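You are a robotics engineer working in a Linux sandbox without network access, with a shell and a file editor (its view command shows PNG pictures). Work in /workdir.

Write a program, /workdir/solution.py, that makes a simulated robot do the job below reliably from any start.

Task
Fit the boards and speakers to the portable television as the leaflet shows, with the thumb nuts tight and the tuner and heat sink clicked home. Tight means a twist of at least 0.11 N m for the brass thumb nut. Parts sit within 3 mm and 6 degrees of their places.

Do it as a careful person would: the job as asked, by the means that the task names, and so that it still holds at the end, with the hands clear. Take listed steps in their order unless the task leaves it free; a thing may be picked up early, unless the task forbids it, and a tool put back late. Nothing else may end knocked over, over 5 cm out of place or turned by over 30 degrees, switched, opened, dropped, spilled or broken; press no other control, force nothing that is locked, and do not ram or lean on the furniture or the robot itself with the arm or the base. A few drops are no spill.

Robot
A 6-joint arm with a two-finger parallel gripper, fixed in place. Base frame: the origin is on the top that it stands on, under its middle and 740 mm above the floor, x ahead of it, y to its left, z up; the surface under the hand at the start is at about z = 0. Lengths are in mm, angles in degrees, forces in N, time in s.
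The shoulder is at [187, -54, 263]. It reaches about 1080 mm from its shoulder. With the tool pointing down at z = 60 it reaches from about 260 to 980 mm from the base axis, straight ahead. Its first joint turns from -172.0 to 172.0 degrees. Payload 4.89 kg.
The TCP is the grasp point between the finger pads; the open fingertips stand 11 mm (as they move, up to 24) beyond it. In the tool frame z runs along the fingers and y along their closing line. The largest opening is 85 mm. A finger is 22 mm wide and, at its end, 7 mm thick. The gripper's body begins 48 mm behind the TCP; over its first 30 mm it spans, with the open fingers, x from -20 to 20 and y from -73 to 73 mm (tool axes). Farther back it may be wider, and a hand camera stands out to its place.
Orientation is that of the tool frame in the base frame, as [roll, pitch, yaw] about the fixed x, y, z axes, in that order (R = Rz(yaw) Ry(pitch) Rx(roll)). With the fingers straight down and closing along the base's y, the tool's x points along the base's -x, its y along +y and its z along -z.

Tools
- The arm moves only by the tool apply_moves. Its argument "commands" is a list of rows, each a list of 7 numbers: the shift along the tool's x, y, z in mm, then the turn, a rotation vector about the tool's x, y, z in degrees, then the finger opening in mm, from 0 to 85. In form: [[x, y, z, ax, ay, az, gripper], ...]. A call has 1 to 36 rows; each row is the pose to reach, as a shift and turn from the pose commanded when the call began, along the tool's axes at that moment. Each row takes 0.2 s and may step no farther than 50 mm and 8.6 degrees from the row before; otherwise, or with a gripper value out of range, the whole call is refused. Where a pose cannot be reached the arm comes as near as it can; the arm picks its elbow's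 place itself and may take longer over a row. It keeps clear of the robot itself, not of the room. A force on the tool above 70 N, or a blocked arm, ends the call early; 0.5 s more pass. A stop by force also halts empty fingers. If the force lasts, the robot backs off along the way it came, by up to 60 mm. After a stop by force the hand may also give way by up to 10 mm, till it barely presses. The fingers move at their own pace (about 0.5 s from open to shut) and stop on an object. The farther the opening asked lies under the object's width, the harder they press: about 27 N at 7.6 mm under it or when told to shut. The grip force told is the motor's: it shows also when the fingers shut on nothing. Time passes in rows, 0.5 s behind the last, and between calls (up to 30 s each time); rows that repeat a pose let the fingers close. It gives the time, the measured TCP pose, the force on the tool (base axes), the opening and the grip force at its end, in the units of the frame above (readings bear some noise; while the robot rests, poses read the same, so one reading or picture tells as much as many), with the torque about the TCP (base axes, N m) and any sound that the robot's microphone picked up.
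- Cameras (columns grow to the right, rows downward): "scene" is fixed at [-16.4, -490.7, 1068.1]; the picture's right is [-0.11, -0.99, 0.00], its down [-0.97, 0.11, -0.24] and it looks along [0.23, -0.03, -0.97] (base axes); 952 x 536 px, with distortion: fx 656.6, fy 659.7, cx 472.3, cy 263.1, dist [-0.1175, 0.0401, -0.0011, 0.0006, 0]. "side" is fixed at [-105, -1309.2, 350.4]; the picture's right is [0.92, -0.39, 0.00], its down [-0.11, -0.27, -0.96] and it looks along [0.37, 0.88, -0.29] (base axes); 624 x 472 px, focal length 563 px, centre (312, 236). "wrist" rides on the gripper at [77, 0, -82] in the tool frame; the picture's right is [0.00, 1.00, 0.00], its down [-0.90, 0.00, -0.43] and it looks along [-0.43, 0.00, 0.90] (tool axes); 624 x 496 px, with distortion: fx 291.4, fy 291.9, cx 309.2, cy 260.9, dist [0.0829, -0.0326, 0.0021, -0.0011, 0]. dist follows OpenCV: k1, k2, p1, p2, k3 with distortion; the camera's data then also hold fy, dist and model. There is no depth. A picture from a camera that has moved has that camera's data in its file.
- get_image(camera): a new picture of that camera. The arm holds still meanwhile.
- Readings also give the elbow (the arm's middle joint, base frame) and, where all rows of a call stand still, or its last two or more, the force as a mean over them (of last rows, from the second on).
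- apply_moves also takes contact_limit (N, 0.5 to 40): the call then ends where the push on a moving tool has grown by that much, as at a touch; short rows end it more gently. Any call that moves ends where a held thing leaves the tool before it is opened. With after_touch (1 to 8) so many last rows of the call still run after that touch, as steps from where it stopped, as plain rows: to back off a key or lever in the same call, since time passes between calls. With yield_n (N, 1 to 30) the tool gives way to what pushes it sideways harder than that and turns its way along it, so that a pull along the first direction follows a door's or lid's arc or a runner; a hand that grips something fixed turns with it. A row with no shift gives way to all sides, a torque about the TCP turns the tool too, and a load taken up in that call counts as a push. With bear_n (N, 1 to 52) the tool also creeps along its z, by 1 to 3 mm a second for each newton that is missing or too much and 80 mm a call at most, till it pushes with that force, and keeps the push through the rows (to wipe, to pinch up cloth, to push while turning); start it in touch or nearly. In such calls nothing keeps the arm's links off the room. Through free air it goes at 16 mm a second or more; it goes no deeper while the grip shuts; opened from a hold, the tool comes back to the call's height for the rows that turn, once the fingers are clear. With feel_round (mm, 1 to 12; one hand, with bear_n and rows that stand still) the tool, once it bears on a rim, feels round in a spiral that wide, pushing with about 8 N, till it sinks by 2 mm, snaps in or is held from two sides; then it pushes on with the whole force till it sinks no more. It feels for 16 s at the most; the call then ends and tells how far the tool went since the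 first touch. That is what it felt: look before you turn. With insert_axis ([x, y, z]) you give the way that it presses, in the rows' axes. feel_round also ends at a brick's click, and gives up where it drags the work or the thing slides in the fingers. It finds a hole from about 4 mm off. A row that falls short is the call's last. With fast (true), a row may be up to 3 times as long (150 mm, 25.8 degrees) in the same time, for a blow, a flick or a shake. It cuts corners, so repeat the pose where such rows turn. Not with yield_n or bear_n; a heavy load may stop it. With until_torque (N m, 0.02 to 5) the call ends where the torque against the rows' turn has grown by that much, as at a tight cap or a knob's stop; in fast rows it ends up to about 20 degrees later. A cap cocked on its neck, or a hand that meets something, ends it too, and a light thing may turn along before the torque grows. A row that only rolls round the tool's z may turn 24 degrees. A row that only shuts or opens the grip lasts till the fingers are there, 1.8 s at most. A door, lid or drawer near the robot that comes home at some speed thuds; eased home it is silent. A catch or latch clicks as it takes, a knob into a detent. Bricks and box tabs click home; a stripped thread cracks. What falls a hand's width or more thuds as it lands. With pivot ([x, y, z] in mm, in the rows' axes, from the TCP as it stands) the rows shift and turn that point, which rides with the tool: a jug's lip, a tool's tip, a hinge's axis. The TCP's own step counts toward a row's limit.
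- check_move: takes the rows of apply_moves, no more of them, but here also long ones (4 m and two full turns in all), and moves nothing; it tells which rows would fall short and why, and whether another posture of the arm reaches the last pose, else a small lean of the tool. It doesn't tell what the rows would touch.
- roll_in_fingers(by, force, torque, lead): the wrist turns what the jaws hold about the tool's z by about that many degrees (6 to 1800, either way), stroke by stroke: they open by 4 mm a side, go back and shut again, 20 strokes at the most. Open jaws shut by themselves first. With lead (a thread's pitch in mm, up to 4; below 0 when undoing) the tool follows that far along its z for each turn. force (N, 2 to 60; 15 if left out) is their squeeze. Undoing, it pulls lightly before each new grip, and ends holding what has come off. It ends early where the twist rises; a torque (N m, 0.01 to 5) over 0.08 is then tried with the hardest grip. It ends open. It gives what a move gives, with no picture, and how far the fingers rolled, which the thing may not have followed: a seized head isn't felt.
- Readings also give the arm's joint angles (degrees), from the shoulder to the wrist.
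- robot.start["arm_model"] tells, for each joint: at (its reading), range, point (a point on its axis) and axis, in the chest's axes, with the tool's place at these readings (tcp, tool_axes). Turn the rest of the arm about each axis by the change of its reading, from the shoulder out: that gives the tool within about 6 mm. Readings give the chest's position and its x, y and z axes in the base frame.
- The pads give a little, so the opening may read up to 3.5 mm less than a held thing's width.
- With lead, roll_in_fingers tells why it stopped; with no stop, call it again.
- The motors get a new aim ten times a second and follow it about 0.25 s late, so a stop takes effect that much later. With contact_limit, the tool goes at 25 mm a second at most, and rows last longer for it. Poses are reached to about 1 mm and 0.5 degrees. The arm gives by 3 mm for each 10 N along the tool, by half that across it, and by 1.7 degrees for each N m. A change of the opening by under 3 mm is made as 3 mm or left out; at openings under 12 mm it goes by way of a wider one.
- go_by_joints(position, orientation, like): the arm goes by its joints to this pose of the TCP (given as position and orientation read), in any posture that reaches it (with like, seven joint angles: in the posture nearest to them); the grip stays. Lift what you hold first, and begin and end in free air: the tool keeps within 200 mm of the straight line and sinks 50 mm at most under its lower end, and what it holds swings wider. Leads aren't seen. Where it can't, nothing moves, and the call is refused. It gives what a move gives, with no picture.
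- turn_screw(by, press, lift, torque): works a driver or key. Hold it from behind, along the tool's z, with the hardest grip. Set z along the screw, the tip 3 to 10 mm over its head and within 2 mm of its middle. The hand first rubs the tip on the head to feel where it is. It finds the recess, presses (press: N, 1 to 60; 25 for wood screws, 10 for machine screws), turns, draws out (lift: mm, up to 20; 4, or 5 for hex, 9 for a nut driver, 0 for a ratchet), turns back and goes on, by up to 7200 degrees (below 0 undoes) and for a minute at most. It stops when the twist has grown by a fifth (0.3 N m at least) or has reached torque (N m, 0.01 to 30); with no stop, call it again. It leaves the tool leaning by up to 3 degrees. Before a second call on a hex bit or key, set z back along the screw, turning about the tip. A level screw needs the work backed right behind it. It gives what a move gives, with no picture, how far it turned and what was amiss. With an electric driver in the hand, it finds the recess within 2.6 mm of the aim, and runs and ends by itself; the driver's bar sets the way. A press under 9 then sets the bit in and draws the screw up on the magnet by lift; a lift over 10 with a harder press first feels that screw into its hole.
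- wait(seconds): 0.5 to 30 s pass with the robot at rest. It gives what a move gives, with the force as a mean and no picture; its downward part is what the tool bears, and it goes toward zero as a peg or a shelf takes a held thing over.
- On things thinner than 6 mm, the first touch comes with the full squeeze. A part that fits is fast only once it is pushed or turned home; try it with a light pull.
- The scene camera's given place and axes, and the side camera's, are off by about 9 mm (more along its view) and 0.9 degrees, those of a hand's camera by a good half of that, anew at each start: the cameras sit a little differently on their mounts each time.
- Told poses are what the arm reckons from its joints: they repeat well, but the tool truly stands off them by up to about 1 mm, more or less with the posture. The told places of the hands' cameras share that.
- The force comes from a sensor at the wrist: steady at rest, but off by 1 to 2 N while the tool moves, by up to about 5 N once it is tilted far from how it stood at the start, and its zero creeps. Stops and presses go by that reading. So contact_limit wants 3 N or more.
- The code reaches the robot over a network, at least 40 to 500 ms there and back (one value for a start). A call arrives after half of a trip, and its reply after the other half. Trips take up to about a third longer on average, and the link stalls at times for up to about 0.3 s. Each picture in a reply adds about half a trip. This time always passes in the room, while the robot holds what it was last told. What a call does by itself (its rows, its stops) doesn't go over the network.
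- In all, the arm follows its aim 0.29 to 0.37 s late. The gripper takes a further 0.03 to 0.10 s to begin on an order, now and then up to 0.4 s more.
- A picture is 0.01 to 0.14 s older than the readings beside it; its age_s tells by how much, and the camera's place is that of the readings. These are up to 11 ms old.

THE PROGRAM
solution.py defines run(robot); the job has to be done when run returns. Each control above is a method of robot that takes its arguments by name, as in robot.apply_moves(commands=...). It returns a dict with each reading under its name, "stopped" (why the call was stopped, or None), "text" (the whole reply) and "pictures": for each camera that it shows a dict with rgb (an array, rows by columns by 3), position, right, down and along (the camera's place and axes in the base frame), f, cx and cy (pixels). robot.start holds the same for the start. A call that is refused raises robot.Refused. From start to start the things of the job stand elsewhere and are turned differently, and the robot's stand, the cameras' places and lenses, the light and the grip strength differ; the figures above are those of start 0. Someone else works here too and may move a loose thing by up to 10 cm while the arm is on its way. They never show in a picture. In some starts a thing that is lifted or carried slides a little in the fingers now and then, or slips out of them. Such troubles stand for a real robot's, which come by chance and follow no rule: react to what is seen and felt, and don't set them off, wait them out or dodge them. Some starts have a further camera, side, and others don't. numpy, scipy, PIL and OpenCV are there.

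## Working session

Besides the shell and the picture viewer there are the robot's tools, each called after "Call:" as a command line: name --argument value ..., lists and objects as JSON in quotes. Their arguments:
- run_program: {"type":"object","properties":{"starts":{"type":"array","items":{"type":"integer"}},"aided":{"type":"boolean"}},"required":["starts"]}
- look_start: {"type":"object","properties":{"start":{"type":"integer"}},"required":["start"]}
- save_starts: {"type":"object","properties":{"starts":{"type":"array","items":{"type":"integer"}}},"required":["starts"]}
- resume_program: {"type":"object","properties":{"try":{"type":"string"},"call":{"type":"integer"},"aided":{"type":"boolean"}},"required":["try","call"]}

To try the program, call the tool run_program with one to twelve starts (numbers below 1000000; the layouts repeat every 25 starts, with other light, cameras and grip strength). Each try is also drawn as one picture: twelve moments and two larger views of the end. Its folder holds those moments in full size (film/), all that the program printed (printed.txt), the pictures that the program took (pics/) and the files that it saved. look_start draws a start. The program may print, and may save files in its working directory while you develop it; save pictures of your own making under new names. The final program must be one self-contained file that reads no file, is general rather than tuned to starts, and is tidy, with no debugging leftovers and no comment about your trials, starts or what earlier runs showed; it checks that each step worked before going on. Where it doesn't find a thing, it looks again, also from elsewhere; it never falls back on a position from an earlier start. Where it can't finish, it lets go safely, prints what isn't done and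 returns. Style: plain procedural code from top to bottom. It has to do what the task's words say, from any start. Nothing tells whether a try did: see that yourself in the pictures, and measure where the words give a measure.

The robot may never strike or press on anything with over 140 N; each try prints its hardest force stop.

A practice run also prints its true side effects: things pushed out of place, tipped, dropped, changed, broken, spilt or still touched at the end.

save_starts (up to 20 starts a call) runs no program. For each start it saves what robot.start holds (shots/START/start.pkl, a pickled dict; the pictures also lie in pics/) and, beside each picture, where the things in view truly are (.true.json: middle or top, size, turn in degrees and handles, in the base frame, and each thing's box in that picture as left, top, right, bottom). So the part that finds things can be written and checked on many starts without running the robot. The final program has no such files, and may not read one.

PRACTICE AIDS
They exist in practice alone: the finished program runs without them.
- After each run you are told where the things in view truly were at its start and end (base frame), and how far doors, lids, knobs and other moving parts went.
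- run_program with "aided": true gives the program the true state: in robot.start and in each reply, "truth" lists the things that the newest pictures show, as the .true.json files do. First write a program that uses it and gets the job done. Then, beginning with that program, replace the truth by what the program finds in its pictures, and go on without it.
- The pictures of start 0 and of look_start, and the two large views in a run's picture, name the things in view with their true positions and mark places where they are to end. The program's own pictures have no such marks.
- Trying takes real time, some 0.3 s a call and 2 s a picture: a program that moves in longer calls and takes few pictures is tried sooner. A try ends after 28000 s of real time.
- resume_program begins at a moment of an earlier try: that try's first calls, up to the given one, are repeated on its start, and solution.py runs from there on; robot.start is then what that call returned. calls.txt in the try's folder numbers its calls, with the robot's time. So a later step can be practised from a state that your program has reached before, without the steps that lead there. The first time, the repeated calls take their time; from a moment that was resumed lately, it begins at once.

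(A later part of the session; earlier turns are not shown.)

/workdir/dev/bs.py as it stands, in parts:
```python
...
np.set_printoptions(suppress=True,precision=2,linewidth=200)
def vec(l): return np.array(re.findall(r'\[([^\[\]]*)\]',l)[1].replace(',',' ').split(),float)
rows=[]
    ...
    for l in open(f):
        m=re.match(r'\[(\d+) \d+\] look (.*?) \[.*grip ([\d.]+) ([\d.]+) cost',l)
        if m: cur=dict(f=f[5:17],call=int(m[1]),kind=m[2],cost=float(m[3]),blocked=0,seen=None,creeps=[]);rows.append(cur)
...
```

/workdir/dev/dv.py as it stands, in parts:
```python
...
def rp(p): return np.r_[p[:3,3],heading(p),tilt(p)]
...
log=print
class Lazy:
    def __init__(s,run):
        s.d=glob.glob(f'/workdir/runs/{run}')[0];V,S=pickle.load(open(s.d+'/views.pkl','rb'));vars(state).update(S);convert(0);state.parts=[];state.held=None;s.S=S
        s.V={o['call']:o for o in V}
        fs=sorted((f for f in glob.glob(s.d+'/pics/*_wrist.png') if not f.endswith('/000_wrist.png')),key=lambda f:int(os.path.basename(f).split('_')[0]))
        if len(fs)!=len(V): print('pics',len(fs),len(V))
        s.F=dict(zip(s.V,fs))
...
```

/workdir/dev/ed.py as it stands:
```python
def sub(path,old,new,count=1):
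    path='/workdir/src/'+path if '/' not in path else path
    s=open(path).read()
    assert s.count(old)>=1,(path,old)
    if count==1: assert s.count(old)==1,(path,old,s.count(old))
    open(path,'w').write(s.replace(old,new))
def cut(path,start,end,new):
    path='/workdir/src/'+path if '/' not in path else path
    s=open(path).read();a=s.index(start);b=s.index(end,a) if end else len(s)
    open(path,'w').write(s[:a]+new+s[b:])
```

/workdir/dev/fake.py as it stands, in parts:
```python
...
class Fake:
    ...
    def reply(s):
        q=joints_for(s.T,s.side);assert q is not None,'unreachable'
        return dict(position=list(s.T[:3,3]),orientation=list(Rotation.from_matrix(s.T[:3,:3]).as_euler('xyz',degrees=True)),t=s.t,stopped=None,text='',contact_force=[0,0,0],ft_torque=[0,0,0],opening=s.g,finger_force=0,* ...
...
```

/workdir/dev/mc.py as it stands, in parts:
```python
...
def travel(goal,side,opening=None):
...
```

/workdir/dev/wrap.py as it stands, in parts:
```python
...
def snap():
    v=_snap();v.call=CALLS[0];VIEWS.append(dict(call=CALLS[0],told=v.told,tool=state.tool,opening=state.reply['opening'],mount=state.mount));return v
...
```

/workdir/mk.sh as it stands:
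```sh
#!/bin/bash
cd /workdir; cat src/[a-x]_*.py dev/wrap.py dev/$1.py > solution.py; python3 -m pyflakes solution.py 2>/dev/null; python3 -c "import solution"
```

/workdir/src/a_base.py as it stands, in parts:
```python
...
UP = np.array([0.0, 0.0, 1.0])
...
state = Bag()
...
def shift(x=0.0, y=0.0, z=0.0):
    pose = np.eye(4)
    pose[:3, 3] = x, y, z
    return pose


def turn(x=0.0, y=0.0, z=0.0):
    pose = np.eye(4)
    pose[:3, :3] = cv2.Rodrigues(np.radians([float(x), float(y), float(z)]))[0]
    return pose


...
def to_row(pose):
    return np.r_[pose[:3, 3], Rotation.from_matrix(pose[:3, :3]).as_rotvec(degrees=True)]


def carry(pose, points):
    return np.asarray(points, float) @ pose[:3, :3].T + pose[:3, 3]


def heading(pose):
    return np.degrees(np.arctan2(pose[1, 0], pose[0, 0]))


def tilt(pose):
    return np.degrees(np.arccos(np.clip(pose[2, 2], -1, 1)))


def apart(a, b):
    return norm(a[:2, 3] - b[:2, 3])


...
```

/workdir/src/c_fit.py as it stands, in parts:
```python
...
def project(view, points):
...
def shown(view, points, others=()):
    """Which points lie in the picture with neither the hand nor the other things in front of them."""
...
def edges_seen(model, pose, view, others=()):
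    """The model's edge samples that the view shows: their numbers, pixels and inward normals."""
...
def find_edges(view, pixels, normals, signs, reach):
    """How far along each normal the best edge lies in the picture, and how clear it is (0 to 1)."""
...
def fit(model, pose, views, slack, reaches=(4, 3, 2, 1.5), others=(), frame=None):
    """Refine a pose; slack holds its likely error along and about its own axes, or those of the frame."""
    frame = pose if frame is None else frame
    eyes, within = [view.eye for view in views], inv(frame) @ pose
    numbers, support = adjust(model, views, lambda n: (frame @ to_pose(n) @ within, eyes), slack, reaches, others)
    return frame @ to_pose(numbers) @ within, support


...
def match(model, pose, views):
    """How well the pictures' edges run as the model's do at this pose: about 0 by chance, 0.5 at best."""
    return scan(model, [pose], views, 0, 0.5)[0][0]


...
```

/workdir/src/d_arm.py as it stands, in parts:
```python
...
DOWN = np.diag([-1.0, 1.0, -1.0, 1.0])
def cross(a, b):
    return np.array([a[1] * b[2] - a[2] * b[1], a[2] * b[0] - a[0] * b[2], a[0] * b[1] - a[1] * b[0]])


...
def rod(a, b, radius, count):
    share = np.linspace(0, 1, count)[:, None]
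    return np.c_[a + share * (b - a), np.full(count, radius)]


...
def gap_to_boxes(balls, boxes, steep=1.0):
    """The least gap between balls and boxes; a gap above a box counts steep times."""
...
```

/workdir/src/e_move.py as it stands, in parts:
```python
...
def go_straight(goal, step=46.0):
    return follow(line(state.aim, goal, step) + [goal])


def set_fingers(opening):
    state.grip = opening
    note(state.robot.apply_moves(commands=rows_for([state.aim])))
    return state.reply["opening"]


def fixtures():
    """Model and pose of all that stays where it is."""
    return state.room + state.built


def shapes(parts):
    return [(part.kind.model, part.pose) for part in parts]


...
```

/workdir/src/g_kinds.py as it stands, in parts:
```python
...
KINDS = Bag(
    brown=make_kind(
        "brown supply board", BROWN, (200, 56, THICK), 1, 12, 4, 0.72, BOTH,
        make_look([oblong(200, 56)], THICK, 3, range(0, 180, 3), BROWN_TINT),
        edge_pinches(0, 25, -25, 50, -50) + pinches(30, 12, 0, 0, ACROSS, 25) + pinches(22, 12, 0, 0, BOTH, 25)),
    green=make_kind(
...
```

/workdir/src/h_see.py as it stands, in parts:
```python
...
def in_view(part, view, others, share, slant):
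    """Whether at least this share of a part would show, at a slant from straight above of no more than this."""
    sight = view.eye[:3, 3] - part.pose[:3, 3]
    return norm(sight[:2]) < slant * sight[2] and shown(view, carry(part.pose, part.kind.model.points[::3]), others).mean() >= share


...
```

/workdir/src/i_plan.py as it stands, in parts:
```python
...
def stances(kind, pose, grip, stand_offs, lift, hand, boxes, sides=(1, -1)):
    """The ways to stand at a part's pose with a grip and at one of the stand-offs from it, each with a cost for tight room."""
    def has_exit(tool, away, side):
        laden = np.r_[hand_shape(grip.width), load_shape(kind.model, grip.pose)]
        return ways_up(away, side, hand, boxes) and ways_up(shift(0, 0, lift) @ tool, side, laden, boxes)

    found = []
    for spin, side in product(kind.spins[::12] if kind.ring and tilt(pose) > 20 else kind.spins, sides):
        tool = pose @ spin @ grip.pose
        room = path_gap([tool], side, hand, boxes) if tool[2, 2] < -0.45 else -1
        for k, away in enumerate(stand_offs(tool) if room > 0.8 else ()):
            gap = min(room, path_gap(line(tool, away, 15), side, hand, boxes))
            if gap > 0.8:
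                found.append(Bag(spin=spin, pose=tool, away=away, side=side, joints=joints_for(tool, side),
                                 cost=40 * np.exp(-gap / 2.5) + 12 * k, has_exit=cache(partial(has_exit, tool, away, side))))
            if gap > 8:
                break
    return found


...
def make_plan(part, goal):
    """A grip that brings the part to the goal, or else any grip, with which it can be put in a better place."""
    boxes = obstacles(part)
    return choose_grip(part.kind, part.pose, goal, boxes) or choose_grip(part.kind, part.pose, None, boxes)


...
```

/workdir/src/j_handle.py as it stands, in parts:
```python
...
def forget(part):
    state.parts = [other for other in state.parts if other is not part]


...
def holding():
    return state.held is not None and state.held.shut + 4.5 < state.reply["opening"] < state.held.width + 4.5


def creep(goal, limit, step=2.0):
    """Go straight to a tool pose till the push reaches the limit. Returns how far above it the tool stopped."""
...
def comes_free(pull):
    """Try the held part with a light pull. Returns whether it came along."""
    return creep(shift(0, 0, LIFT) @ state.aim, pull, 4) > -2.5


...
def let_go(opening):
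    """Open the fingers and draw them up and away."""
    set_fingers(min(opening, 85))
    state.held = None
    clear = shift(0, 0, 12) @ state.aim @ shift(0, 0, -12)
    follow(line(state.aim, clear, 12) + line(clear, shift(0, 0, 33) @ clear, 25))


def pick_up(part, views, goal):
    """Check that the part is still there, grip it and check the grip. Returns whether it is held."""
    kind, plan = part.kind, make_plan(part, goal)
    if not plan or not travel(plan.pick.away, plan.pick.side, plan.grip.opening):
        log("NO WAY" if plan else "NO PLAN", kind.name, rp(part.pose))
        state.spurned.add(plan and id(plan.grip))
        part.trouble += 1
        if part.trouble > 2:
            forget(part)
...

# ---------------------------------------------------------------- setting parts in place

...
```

View /workdir/pics/a.png

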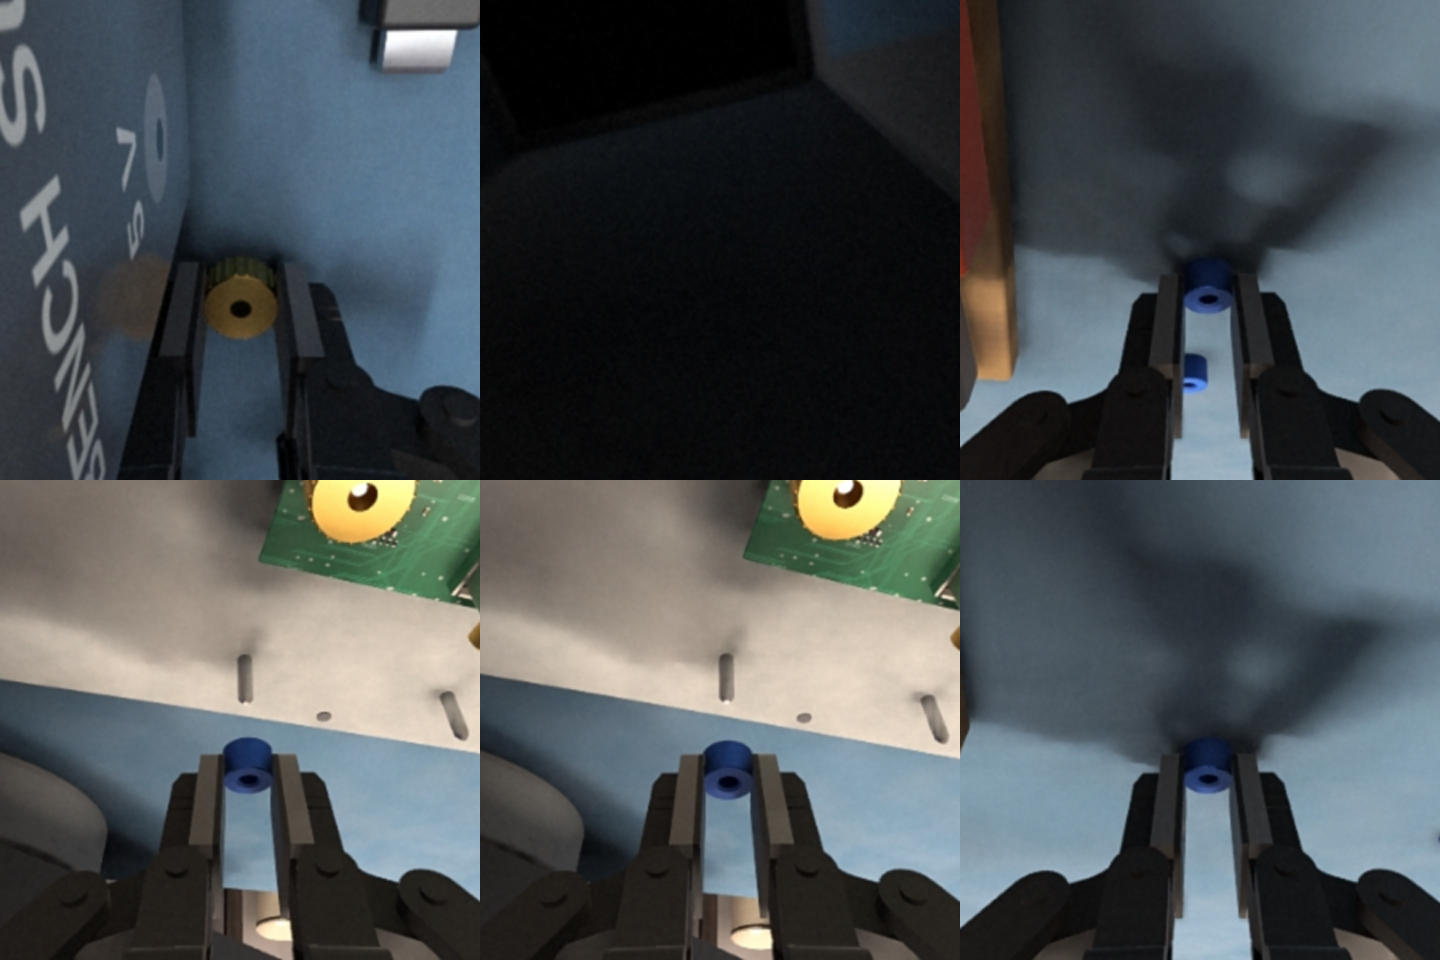

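```bash
cd /workdir/dev && cat > bb.py <<'E'
from dv import *
import re
name=sys.argv[1];kind=getattr(KINDS,name);D,H=kind.size[0]+(.4 if name=='nut' else 0),kind.size[2]
res=[]
for f in sorted(glob.glob('../runs/02[347]*/log.txt')):
    L=None;hov=None
    for l in open(f):
        m=re.match(r'\[(\d+) \d+\] look (.*?) \[.*grip ([\d.]+)',l)
        if m: k=m[2];cost=float(m[3])
        if '] hover' in l and k==kind.name: hov=(int(l[1:].split()[0]),np.array(re.findall(r'\[([^\[\]]*)\]',l)[1].split(),float))
        if '] grip ' in l and k==kind.name and hov and cost<25 and abs(hov[1][2])<2:
            L=L or Lazy(f.split('/')[2]);row=[cost]
            try: vs=[L[hov[0]],L[int(l[1:].split()[0])]]
            except KeyError: continue
            p0=shift(*hov[1][:2],0)@turn(z=hov[1][3])
            p0=shift(*hov[1][:2],0)@turn(z=heading(vs[1].tool@DOWN))
            for v in vs:
                p,s=fit(kind.model,p0,[v],[2,2,0,0,0,0]);y=to_row(inv(p0)@p)[1];row.append(to_row(inv(p0)@p)[0])
                m=kind.model
                seen,px,n=edges_seen(m,p,v);o,c=find_edges(v,px,n,m.sign[seen],2.5);P=m.points[seen]
                rate=((project(v,carry(p,P+[.01,0,0]))-px)*n).sum(1)/.01;r=norm(P[:,:2],axis=1)
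                for sel in ((r>4)&(P[:,2]>H-.1)&(P[:,0]>r*.5),(r>4)&(P[:,2]>H-.1)&(P[:,0]<-r*.5),(r>4)&(P[:,2]<.1)&(abs(P[:,0])>r*.5),(r<4)&(P[:,0]>r*.4),(r<4)&(P[:,0]<-r*.4)):
                    w=c[sel];row.append((w*o[sel]*rate[sel]).sum()/(w*rate[sel]**2+1e-9).sum()+row[1 if v is vs[0] else 7] if w.sum()>.3 else np.nan)
            res.append(row);hov=None
R=np.array(res);np.set_printoptions(linewidth=200,precision=2,suppress=True)
print(name,len(R),'cost | hover: fit top+x top-x bottom hole+x hole-x | grip: same')
for lo,hi in((0,7),(7,25)):
    S=R[(R[:,0]>=lo)&(R[:,0]<hi)];print(np.nanmean(S,0),len(S));print(np.nanstd(S,0))
E
(python3 bb.py bush > /tmp/b1.txt 2>&1 & python3 bb.py spacer > /tmp/b2.txt 2>&1; wait; cat /tmp/b1.txt /tmp/b2.txt)
```

```text
/workdir/dev/bb.py:28: RuntimeWarning: Mean of empty slice
  S=R[(R[:,0]>=lo)&(R[:,0]<hi)];print(np.nanmean(S,0),len(S));print(np.nanstd(S,0))
numpy/lib/_nanfunctions_impl.py:2015: RuntimeWarning: Degrees of freedom <= 0 for slice.
  var = nanvar(a, axis=axis, dtype=dtype, out=out, ddof=ddof,
bush 52 cost | hover: fit top+x top-x bottom hole+x hole-x | grip: same
[ 0.   -0.   -0.1   0.03  0.33   nan   nan  0.45  0.45  0.5   0.86   nan   nan] 28
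[0.   0.01 0.08 0.06 0.14  nan  nan 0.42 0.49 0.47 0.41  nan  nan]
[12.94 -0.   -0.14  0.03  0.42   nan   nan  0.68  0.71  0.75  1.07   nan   nan] 24
[3.31 0.02 0.21 0.08 0.23  nan  nan 0.84 0.86 0.9  0.93  nan  nan]
/workdir/dev/bb.py:28: RuntimeWarning: Mean of empty slice
  S=R[(R[:,0]>=lo)&(R[:,0]<hi)];print(np.nanmean(S,0),len(S));print(np.nanstd(S,0))
numpy/lib/_nanfunctions_impl.py:2015: RuntimeWarning: Degrees of freedom <= 0 for slice.
  var = nanvar(a, axis=axis, dtype=dtype, out=out, ddof=ddof,
spacer 67 cost | hover: fit top+x top-x bottom hole+x hole-x | grip: same
[ 0.   -0.    0.06 -0.14  0.28   nan   nan  0.08  0.03  0.18  0.4    nan   nan] 53
[0.   0.01 0.07 0.17 0.13  nan  nan 0.28 0.28 0.32 0.29  nan  nan]
[14.07  0.    0.13 -0.22  0.29   nan   nan  0.35  0.22  0.44  0.66   nan   nan] 14
[3.82 0.02 0.12 0.29 0.4   nan  nan 0.44 0.55 0.49 0.41  nan  nan]
```

```bash
cd /workdir/dev && cat > bc.py <<'E'
from dv import *
import re
name=sys.argv[1];kind=getattr(KINDS,name)
def vs(l): return [np.array(x.replace(',',' ').split(),float) for x in re.findall(r'\[([^\[\]]*)\]',l)[1:]]
res=[]
for f in sorted(glob.glob('../runs/02[347]*/log.txt')):
    V={o['call']:o for o in pickle.load(open(f[:-7]+'views.pkl','rb'))[0]};cur=None
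    for l in open(f):
        m=re.match(r'\[(\d+) \d+\] look (.*?) \[.*grip ([\d.]+)',l)
        if m: cur=dict(cost=float(m[3]),run=f[17:20],call=int(m[1]),n=0) if m[2]==kind.name else None
        if not cur: continue
        c=int(l[1:].split()[0])
        if '] hover' in l: cur['h']=vs(l)[0]
        if '] grip ' in l:
            s=vs(l)[1];w=turn(z=cur['h'][3])[:3,:3]@s[:3];T=V[c]['tool'];ax=np.cross(T[:3,1],UP);ax*=-np.sign(ax@T[:3,0])/norm(ax)
            cur['seen']=w@ax;cur['lean']=np.degrees(np.arcsin(T[:3,2]@ax));cur['open']=float(l.split()[3])
        if '] hand ' in l and not cur['n']:
            T=V[c]['tool'];ax=np.cross(T[:3,1],UP);ax*=-np.sign(ax@T[:3,0])/norm(ax);cur['ax']=ax;cur['ay']=T[:3,1];cur['n']=1;res.append(cur);cur['hand']=vs(l)[0]
        if '] creep' in l and cur['n']==1: a,b=vs(l)[:2];cur['last']=(a@cur['ax'],a@cur['ay'],b@cur['ax'],b@cur['ay']);cur['k']=cur.get('k',0)+1
        if '] felt' in l and cur['n']==1: a=vs(l)[0];cur['felt']=(a@cur['ax'],a@cur['ay']);cur['n']=2
        if '] seat' in l or 'KEPT' in l: cur['n']=3
res.sort(key=lambda r:r['seen'])
for r in res:
    if name=='bush' or 'felt' in r: print(r['run'],r['call'],f"lean {r['lean']:4.0f} seen {r['seen']:5.2f} open {r['open']}",r['hand'][:3],np.array(r['last']),r['k'],'FELT '+str(np.array(r['felt'])) if 'felt' in r else '')
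S=np.array([[r['seen'],*r['last']] for r in res if 'felt' not in r]);print(S.mean(0),np.corrcoef(S.T)[0])
E
python3 bc.py bush; python3 bc.py spacer
```

```text
301 399 lean   12 seen -0.68 open 13.5 [ 0.01 -0.08  0.03] [-0.37 -0.12 -0.7   0.19] 2 
341 404 lean  -24 seen -0.45 open 14.1 [ 0.12 -0.01  0.04] [ 0.21  0.19 -0.16  1.7 ] 1 
333 493 lean    0 seen -0.36 open 13.7 [-0.05  0.07 -0.11] [ 0.26 -0.07 -0.9   0.19] 1 
340 519 lean    0 seen -0.26 open 14.0 [ 0.05 -0.11  0.18] [-0.52 -0.17  0.83 -0.83] 1 
342 479 lean  -24 seen -0.20 open 14.4 [ 0.08 -0.06  0.  ] [ 0.01 -0.27  0.   -1.12] 1 
312 447 lean    0 seen -0.08 open 14.3 [ 0.08 -0.06  0.09] [ 0.39  0.19 -2.2   0.19] 2 
345 498 lean    0 seen -0.04 open 14.5 [-0.    0.06 -0.13] [0.28 0.43 0.68 0.91] 1 
304 426 lean  -12 seen  0.06 open 13.6 [-0.15 -0.02 -0.12] [ 0.5   0.35 -0.25  0.44] 1 
330 494 lean  -24 seen  0.11 open 14.4 [ 0.27  0.09 -0.01] [ 0.49 -0.31 -0.16  1.89] 2 
312 470 lean   -0 seen  0.22 open 13.5 [0.01 0.17 0.02] [ 0.1  -0.    0.91  2.01] 2 FELT [0.06 1.14]
301 422 lean    0 seen  0.25 open 14.0 [-0.    0.01 -0.01] [-0.04 -0.03 -0.95 -0.06] 1 
342 435 lean  -12 seen  0.25 open 14.4 [ 0.11  0.02 -0.13] [-0.13  0.16 -0.1  -0.99] 1 
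330 541 lean    0 seen  0.26 open 14.4 [-0.02 -0.04  0.05] [ 0.48  0.29 -0.18 -0.9 ] 1 
345 520 lean    0 seen  0.27 open 14.0 [ 0.13  0.04 -0.11] [0.08 0.4  0.4  1.14] 1 
343 383 lean  -24 seen  0.28 open 14.1 [ 0.17 -0.24  0.23] [ 0.19  0.07 -0.32 -0.01] 1 
304 404 lean  -24 seen  0.30 open 13.6 [-0.02  0.22 -0.  ] [ 0.65 -0.41 -0.07 -0.28] 1 
334 406 lean   -0 seen  0.32 open 13.9 [-0.07  0.06 -0.11] [ 0.79  0.46 -0.27  1.76] 2 
340 497 lean    0 seen  0.32 open 14.0 [ 0.02 -0.04  0.08] [-0.29  0.18  0.25 -0.36] 1 
344 411 lean    0 seen  0.38 open 13.7 [ 0.06  0.07 -0.14] [0.27 0.53 0.91 0.81] 1 
344 389 lean   12 seen  0.43 open 14.4 [ 0.11  0.06 -0.15] [-0.07  0.32  0.7  -0.4 ] 1 
344 456 lean   -0 seen  0.44 open 13.7 [ 0.09 -0.13  0.29] [ 0.19 -0.17  0.53  0.35] 1 
341 450 lean   12 seen  0.48 open 14.1 [-0.06  0.05 -0.11] [ 0.46 -0.04  0.54 -0.72] 2 
334 452 lean   -0 seen  0.51 open 14.4 [-0.18  0.06 -0.07] [-0.14  0.04  1.19  2.18] 2 
330 564 lean   -0 seen  0.51 open 14.0 [-0.03 -0.08  0.16] [-0.02  0.16  1.06  1.86] 2 
340 541 lean   -0 seen  0.53 open 14.4 [ 0.05 -0.04  0.05] [ 0.41  0.1   0.47 -0.18] 2 
312 425 lean    0 seen  0.54 open 13.5 [-0.1   0.05 -0.08] [ 0.04 -0.45 -1.59 -0.63] 1 
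345 452 lean  -12 seen  0.58 open 13.6 [ 0.08  0.05 -0.1 ] [ 0.13  0.52 -0.14 -0.55] 2 
333 468 lean   -0 seen  0.60 open 13.9 [ 0.07 -0.01 -0.01] [ 0.39  0.1   0.21 -1.38] 2 FELT [ 0.78 -0.67]
342 413 lean  -12 seen  0.66 open 14.4 [ 0.02 -0.04  0.01] [ 0.78 -0.14  0.91 -1.1 ] 1 
341 473 lean    0 seen  0.70 open 13.6 [ 0.11  0.07 -0.08] [ 0.22 -0.03 -0.2  -0.1 ] 2 
333 424 lean  -12 seen  0.73 open 14.4 [-0.11 -0.05 -0.01] [ 0.36 -0.27  0.09 -0.05] 1 
344 433 lean    0 seen  0.75 open 14.0 [-0.05 -0.04 -0.  ] [ 0.57 -0.28  3.33 -2.42] 2 
340 475 lean   12 seen  0.82 open 14.4 [-0.07 -0.1   0.24] [ 0.11 -0.05  0.46 -0.22] 1 
334 383 lean   -0 seen  0.88 open 15.1 [-0.03 -0.09  0.12] [ 0.57  0.29  3.16 -1.74] 2 
330 517 lean  -12 seen  0.93 open 14.4 [-0.14  0.02 -0.01] [ 0.4  -0.01  0.63  0.38] 2 FELT [1.34 1.25]
334 429 lean   -0 seen  0.94 open 13.9 [-0.01  0.06 -0.13] [ 0.59 -0.    0.56  1.42] 2 
342 457 lean  -12 seen  0.96 open 13.6 [ 0.07  0.04 -0.1 ] [ 0.64 -0.43  0.21 -0.78] 1 
301 444 lean    0 seen  1.04 open 14.0 [-0.    0.08 -0.02] [ 0.2  -0.08  0.   -0.42] 2 
304 490 lean    0 seen  1.05 open 14.3 [0.05 0.13 0.06] [ 0.43 -0.27  0.4  -1.5 ] 2 FELT [ 1.49 -0.43]
343 531 lean   -0 seen  1.11 open 14.4 [ 0.13 -0.03  0.05] [ 0.68  0.16  1.33 -0.51] 2 FELT [ 0.87 -0.64]
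301 467 lean    0 seen  1.23 open 14.5 [-0.11  0.14 -0.08] [ 0.92 -0.12 -0.11 -0.75] 2 FELT [ 1.45 -0.41]
333 446 lean   24 seen  1.27 open 14.4 [ 0.06 -0.02  0.04] [ 0.24  0.31  0.21 -0.5 ] 1 
343 485 lean   12 seen  1.31 open 13.7 [-0.08  0.03 -0.09] [ 0.28  0.04  0.84 -0.44] 2 FELT [ 0.81 -0.18]
312 402 lean   -0 seen  1.47 open 15.7 [-0.17  0.07 -0.13] [1.08 0.05 1.99 1.24] 2 
343 439 lean   24 seen  1.69 open 13.7 [ 0.03 -0.08  0.29] [0.51 0.19 0.31 0.06] 2 FELT [ 1.03 -0.36]
304 448 lean   33 seen  1.85 open 14.0 [0.02 0.03 0.02] [1.11 0.1  3.11 0.14] 2 
345 475 lean   24 seen  1.98 open 14.5 [ 0.03 -0.05  0.12] [ 1.34 -0.21  4.72 -0.58] 2 
343 405 lean   24 seen  2.09 open 14.4 [ 0.1  -0.02  0.04] [ 0.6   0.28  0.78 -0.36] 2 FELT [2.05 0.61]
341 426 lean   24 seen  2.13 open 14.1 [ 0.04 -0.09  0.27] [ 1.12  0.06  0.16 -0.48] 2 FELT [2.04 0.51]
[0.48 0.31 0.04 0.46 0.04] [ 1.    0.64 -0.09  0.65 -0.16]
345 131 lean   -0 seen  0.51 open 12.9 [-0.33  0.15 -0.22] [ 0.06 -0.49 -0.36 -0.2 ] 2 FELT [1.87 0.92]
[ 0.12 -0.02  0.01  0.16 -0.12] [ 1.    0.09  0.01 -0.12 -0.02]
```

```bash
cd /workdir/dev && python3 - <<'E'
from ed import *
sub('i_plan.py','''    found = []
    for spin, side in product(kind.spins[::12]''','''    def blind(tool, away):
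        return sum(gap_to_boxes(rod(carry(eye, state.lens_place), tool[:3, 3], 6, 9), boxes) < 0 for eye in (tool, away))

    found = []
    for spin, side in product(kind.spins[::12]''')
sub('i_plan.py','''                                 cost=40 * np.exp(-gap / 2.5) + 12 * k, has_exit=cache(partial(has_exit, tool, away, side))))''',
'''                                 cost=40 * np.exp(-gap / 2.5) + 12 * k + 25 * blind(tool, away),
                                 has_exit=cache(partial(has_exit, tool, away, side))))''')
sub('i_plan.py','each with a cost for tight room."""','with a cost for tight room or sight."""')
cut('j_handle.py','def pick_up(','# ---------------------------------------------------------------- setting parts','''def recheck(part, pose, view, slack, share):
    """Refit a part near a pose. Returns None where the view should show it there, but gives less than this share of its support."""
    kind, others = part.kind, fixtures() + shapes(state.parts)
    seen, support = fit(kind.model, pose, [view], slack, others=others)
    log("recheck", rp(seen), to_row(inv(pose) @ seen), support)
    if not in_view(part, view, others, 0.15, np.inf):
        return pose
    return seen if support > share * min(kind.clear, part.support) else None


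def pick_up(part, views, goal):
    """Check that the part is still there, grip it and check the grip. Returns whether it is held."""
    kind, plan = part.kind, make_plan(part, goal)
    if not plan or not travel(plan.pick.away, plan.pick.side, plan.grip.opening):
        log("NO WAY" if plan else "NO PLAN", kind.name, rp(part.pose))
        state.spurned.add(plan and id(plan.grip))
        part.trouble += 1
        if part.trouble > 2:
            forget(part)
        return False
    log("look", kind.name, rp(part.pose), part.support, "grip", plan.grip.cost, plan.grip.width, "cost", plan.cost, plan.pick.side)
    forget(part)
    view = snap()
    slack = kind.slack / 2 if kind.board or tilt(part.pose) < 1 else np.array([1, 1, 1, 2, 2, 2 * (not kind.ring)])
    pose = recheck(part, part.pose @ plan.pick.spin, view, slack, 0.75)
    if pose is None or apart(pose, part.pose) > 4:
        log("MOVED")
        return False
    pose = fit(kind.model, pose, [view, *views], slack + [0, 0, 1, 0, 0, 0], (2, 1.5), fixtures() + shapes(state.parts))[0]
    tool = pose @ plan.grip.pose
    back = to_row(inv(plan.pick.pose) @ plan.pick.away)[:3]
    if go_straight(tool @ shift(*30 * back / norm(back)), 25) and creep(tool, 6, 5) < 4:
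        set_fingers(plan.grip.shut)
        log("grip", state.reply["opening"], state.reply["finger_force"], state.reply["contact_force"])
        # A bush rides up in the grip, which one picture cannot tell from a shift along the fingers' width.
        play = [0.2, 1.6, 1.2, 0, 0, 0] if kind is KINDS.bush else slack * [0.8, 0.8, 0.2, 0.2, 0.4, 0.8]
        seen = recheck(part, pose, snap(), play, 0.4)
        if seen is not None:
            state.held = Bag(**{**vars(plan.grip), "kind": kind, "pose": inv(seen) @ state.tool, "origin": seen})
            if holding() and comes_free(12):
                return True
    log("MISSED")
    state.fumbled.add(kind.name)
    state.spurned.add(id(plan.grip))
    let_go(plan.grip.opening)
    return False


''')
E
cd .. && ./mk.sh m9 && cd dev && cat > bd.py <<'E'
# share of a part that shows in hover and grip pictures; bush refit
from dv import *
import re,collections
out=collections.defaultdict(list);K={k.name:k for k in vars(KINDS).values()}
for f in sorted(glob.glob('../runs/027*/log.txt')):
    L=Lazy(f.split('/')[2]);hov=None
    for l in open(f):
        m=re.match(r'\[(\d+) \d+\] look (.*?) \[.*grip ([\d.]+)',l)
        if m: kind=K[m[2]];cost=float(m[3])
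        if '] hover' in l: hov=(int(l[1:].split()[0]),np.array(re.findall(r'\[([^\[\]]*)\]',l)[1].split(),float))
        if '] grip ' in l and hov[1][4]<15:
            p=shift(*hov[1][:3])@turn(z=hov[1][3]);vs=[L[hov[0]],L[int(l[1:].split()[0])]]
            out[kind.name].append([shown(v,carry(p,kind.model.points[::3]),state.room).mean() for v in vs])
            if kind is KINDS.bush:
                a,s=fit(kind.model,p,vs[1:],[1.6,1.6,0,0,0,0]);b,t=fit(kind.model,p,vs[1:],[.2,1.6,1.2,0,0,0])
                print(f[16:20],hov[0],cost,to_row(inv(p)@a)[:3],round(s,2),to_row(inv(p)@b)[:3],round(t,2))
for k,v in out.items(): print(k,np.sort(v,axis=0)[:3].T,np.mean(v,0))
E
python3 bd.py
```

```text
t340 476 10.0 [0.7  0.05 0.  ] 0.85 [0.02 0.11 0.59] 0.81
t340 498 0.0 [0.22 0.04 0.  ] 0.84 [0.01 0.02 0.24] 0.81
t340 520 0.0 [-0.32  0.21  0.  ] 0.76 [-0.01  0.22 -0.37] 0.78
t340 542 0.0 [0.3 0.3 0. ] 0.8 [0.01 0.26 0.41] 0.8
t341 405 16.0 [-0.56 -0.67  0.  ] 0.76 [-0.08 -0.6  -0.86] 0.72
t341 427 16.0 [1.92 0.29 0.  ] 0.75 [0.02 0.37 1.07] 0.73
t341 451 10.0 [0.35 0.35 0.  ] 0.72 [0.   0.13 0.34] 0.78
t341 474 0.0 [ 0.59 -0.07  0.  ] 0.69 [ 0.02 -0.04  0.62] 0.69
t342 414 10.0 [0.58 0.33 0.  ] 0.72 [0.04 0.37 0.82] 0.64
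t342 436 10.0 [ 0.22 -0.31  0.  ] 0.67 [ 0.01 -0.29  0.17] 0.67
t342 458 10.0 [ 0.87 -0.69  0.  ] 0.77 [ 0.05 -0.57  1.04] 0.86
t342 480 16.0 [-0.67 -0.16  0.  ] 0.77 [-0.09 -0.32 -0.87] 0.66
t343 384 16.0 [-0.31 -1.    0.  ] 0.85 [-0.05 -0.96 -0.55] 0.88
t343 406 16.0 [1.88 0.05 0.  ] 0.83 [0.02 0.47 1.09] 0.72
t343 440 16.0 [1.8  0.16 0.  ] 0.83 [ 0.02 -0.08  1.08] 0.78
t343 467 10.0 [1.11 0.03 0.  ] 0.71 [0.02 0.15 0.95] 0.76
t343 486 10.0 [1.17 0.4  0.  ] 0.89 [0.02 0.55 0.96] 0.8
t343 513 0.0 [ 0.46 -0.04  0.  ] 0.79 [ 0.02 -0.03  0.53] 0.79
t343 532 0.0 [1.23 0.57 0.  ] 0.82 [ 0.04 -0.18  1.11] 0.73
t344 390 10.0 [0.39 0.34 0.  ] 0.76 [0.01 0.33 0.31] 0.76
t344 412 0.0 [0.48 0.6  0.  ] 0.76 [0.02 0.63 0.45] 0.78
t344 434 0.0 [0.68 0.09 0.  ] 0.76 [0.03 0.12 0.79] 0.75
t344 457 0.0 [ 0.41 -0.04  0.  ] 0.73 [ 0.02 -0.19  0.47] 0.71
t345 453 10.0 [0.54 0.41 0.  ] 0.74 [0.04 0.51 0.64] 0.7
t345 476 16.0 [ 1.69 -0.34  0.  ] 0.67 [ 0.01 -0.36  0.91] 0.59
t345 499 0.0 [-0.04  0.32  0.  ] 0.64 [-0.    0.29 -0.11] 0.63
t345 521 0.0 [0.2  0.27 0.  ] 0.75 [0.01 0.22 0.23] 0.73
white spacer [[1.   1.   1.  ]
 [0.84 0.88 0.88]] [1.   0.92]
brown supply board [[0.9  0.92 0.98]
 [0.64 0.66 0.74]] [0.96 0.73]
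green signal board [[0.88 0.98 0.98]
 [0.61 0.66 0.68]] [0.97 0.73]
brass thumb nut [[0.11 1.   1.  ]
 [0.   0.   0.9 ]] [0.97 0.89]
tuner [[1.   1.   1.  ]
 [0.79 0.88 0.9 ]] [1.   0.93]
heat sink [[1.   1.   1.  ]
 [0.93 0.97 0.97]] [1.   0.98]
blue bush [[1.   1.   1.  ]
 [0.82 0.84 0.84]] [1.   0.89]
slim speaker [[1.   1.   1.  ]
 [0.9  0.9  0.91]] [1.   0.93]
```

```bash
cd /workdir && sed -i 's/in_view(part, view, others, 0.15, np.inf)/in_view(part, view, others, 0.3, np.inf)/' src/j_handle.py && ./mk.sh m9 && cat > lg.sh <<'E'
#!/bin/bash
cd /workdir; for d in runs/$1_start*; do echo "== ${d#runs/}"; grep -E "SLIP|search|NOT S|MISSED|MOVED|ASIDE|NO WAY|NO PLAN|BLOCKED|LEANT|REFUSED|SHORT|70 N|Traceback|FAILED 0" $d/log.txt | cut -c1-130; done
E
chmod +x lg.sh
```

```text
(no output)
```

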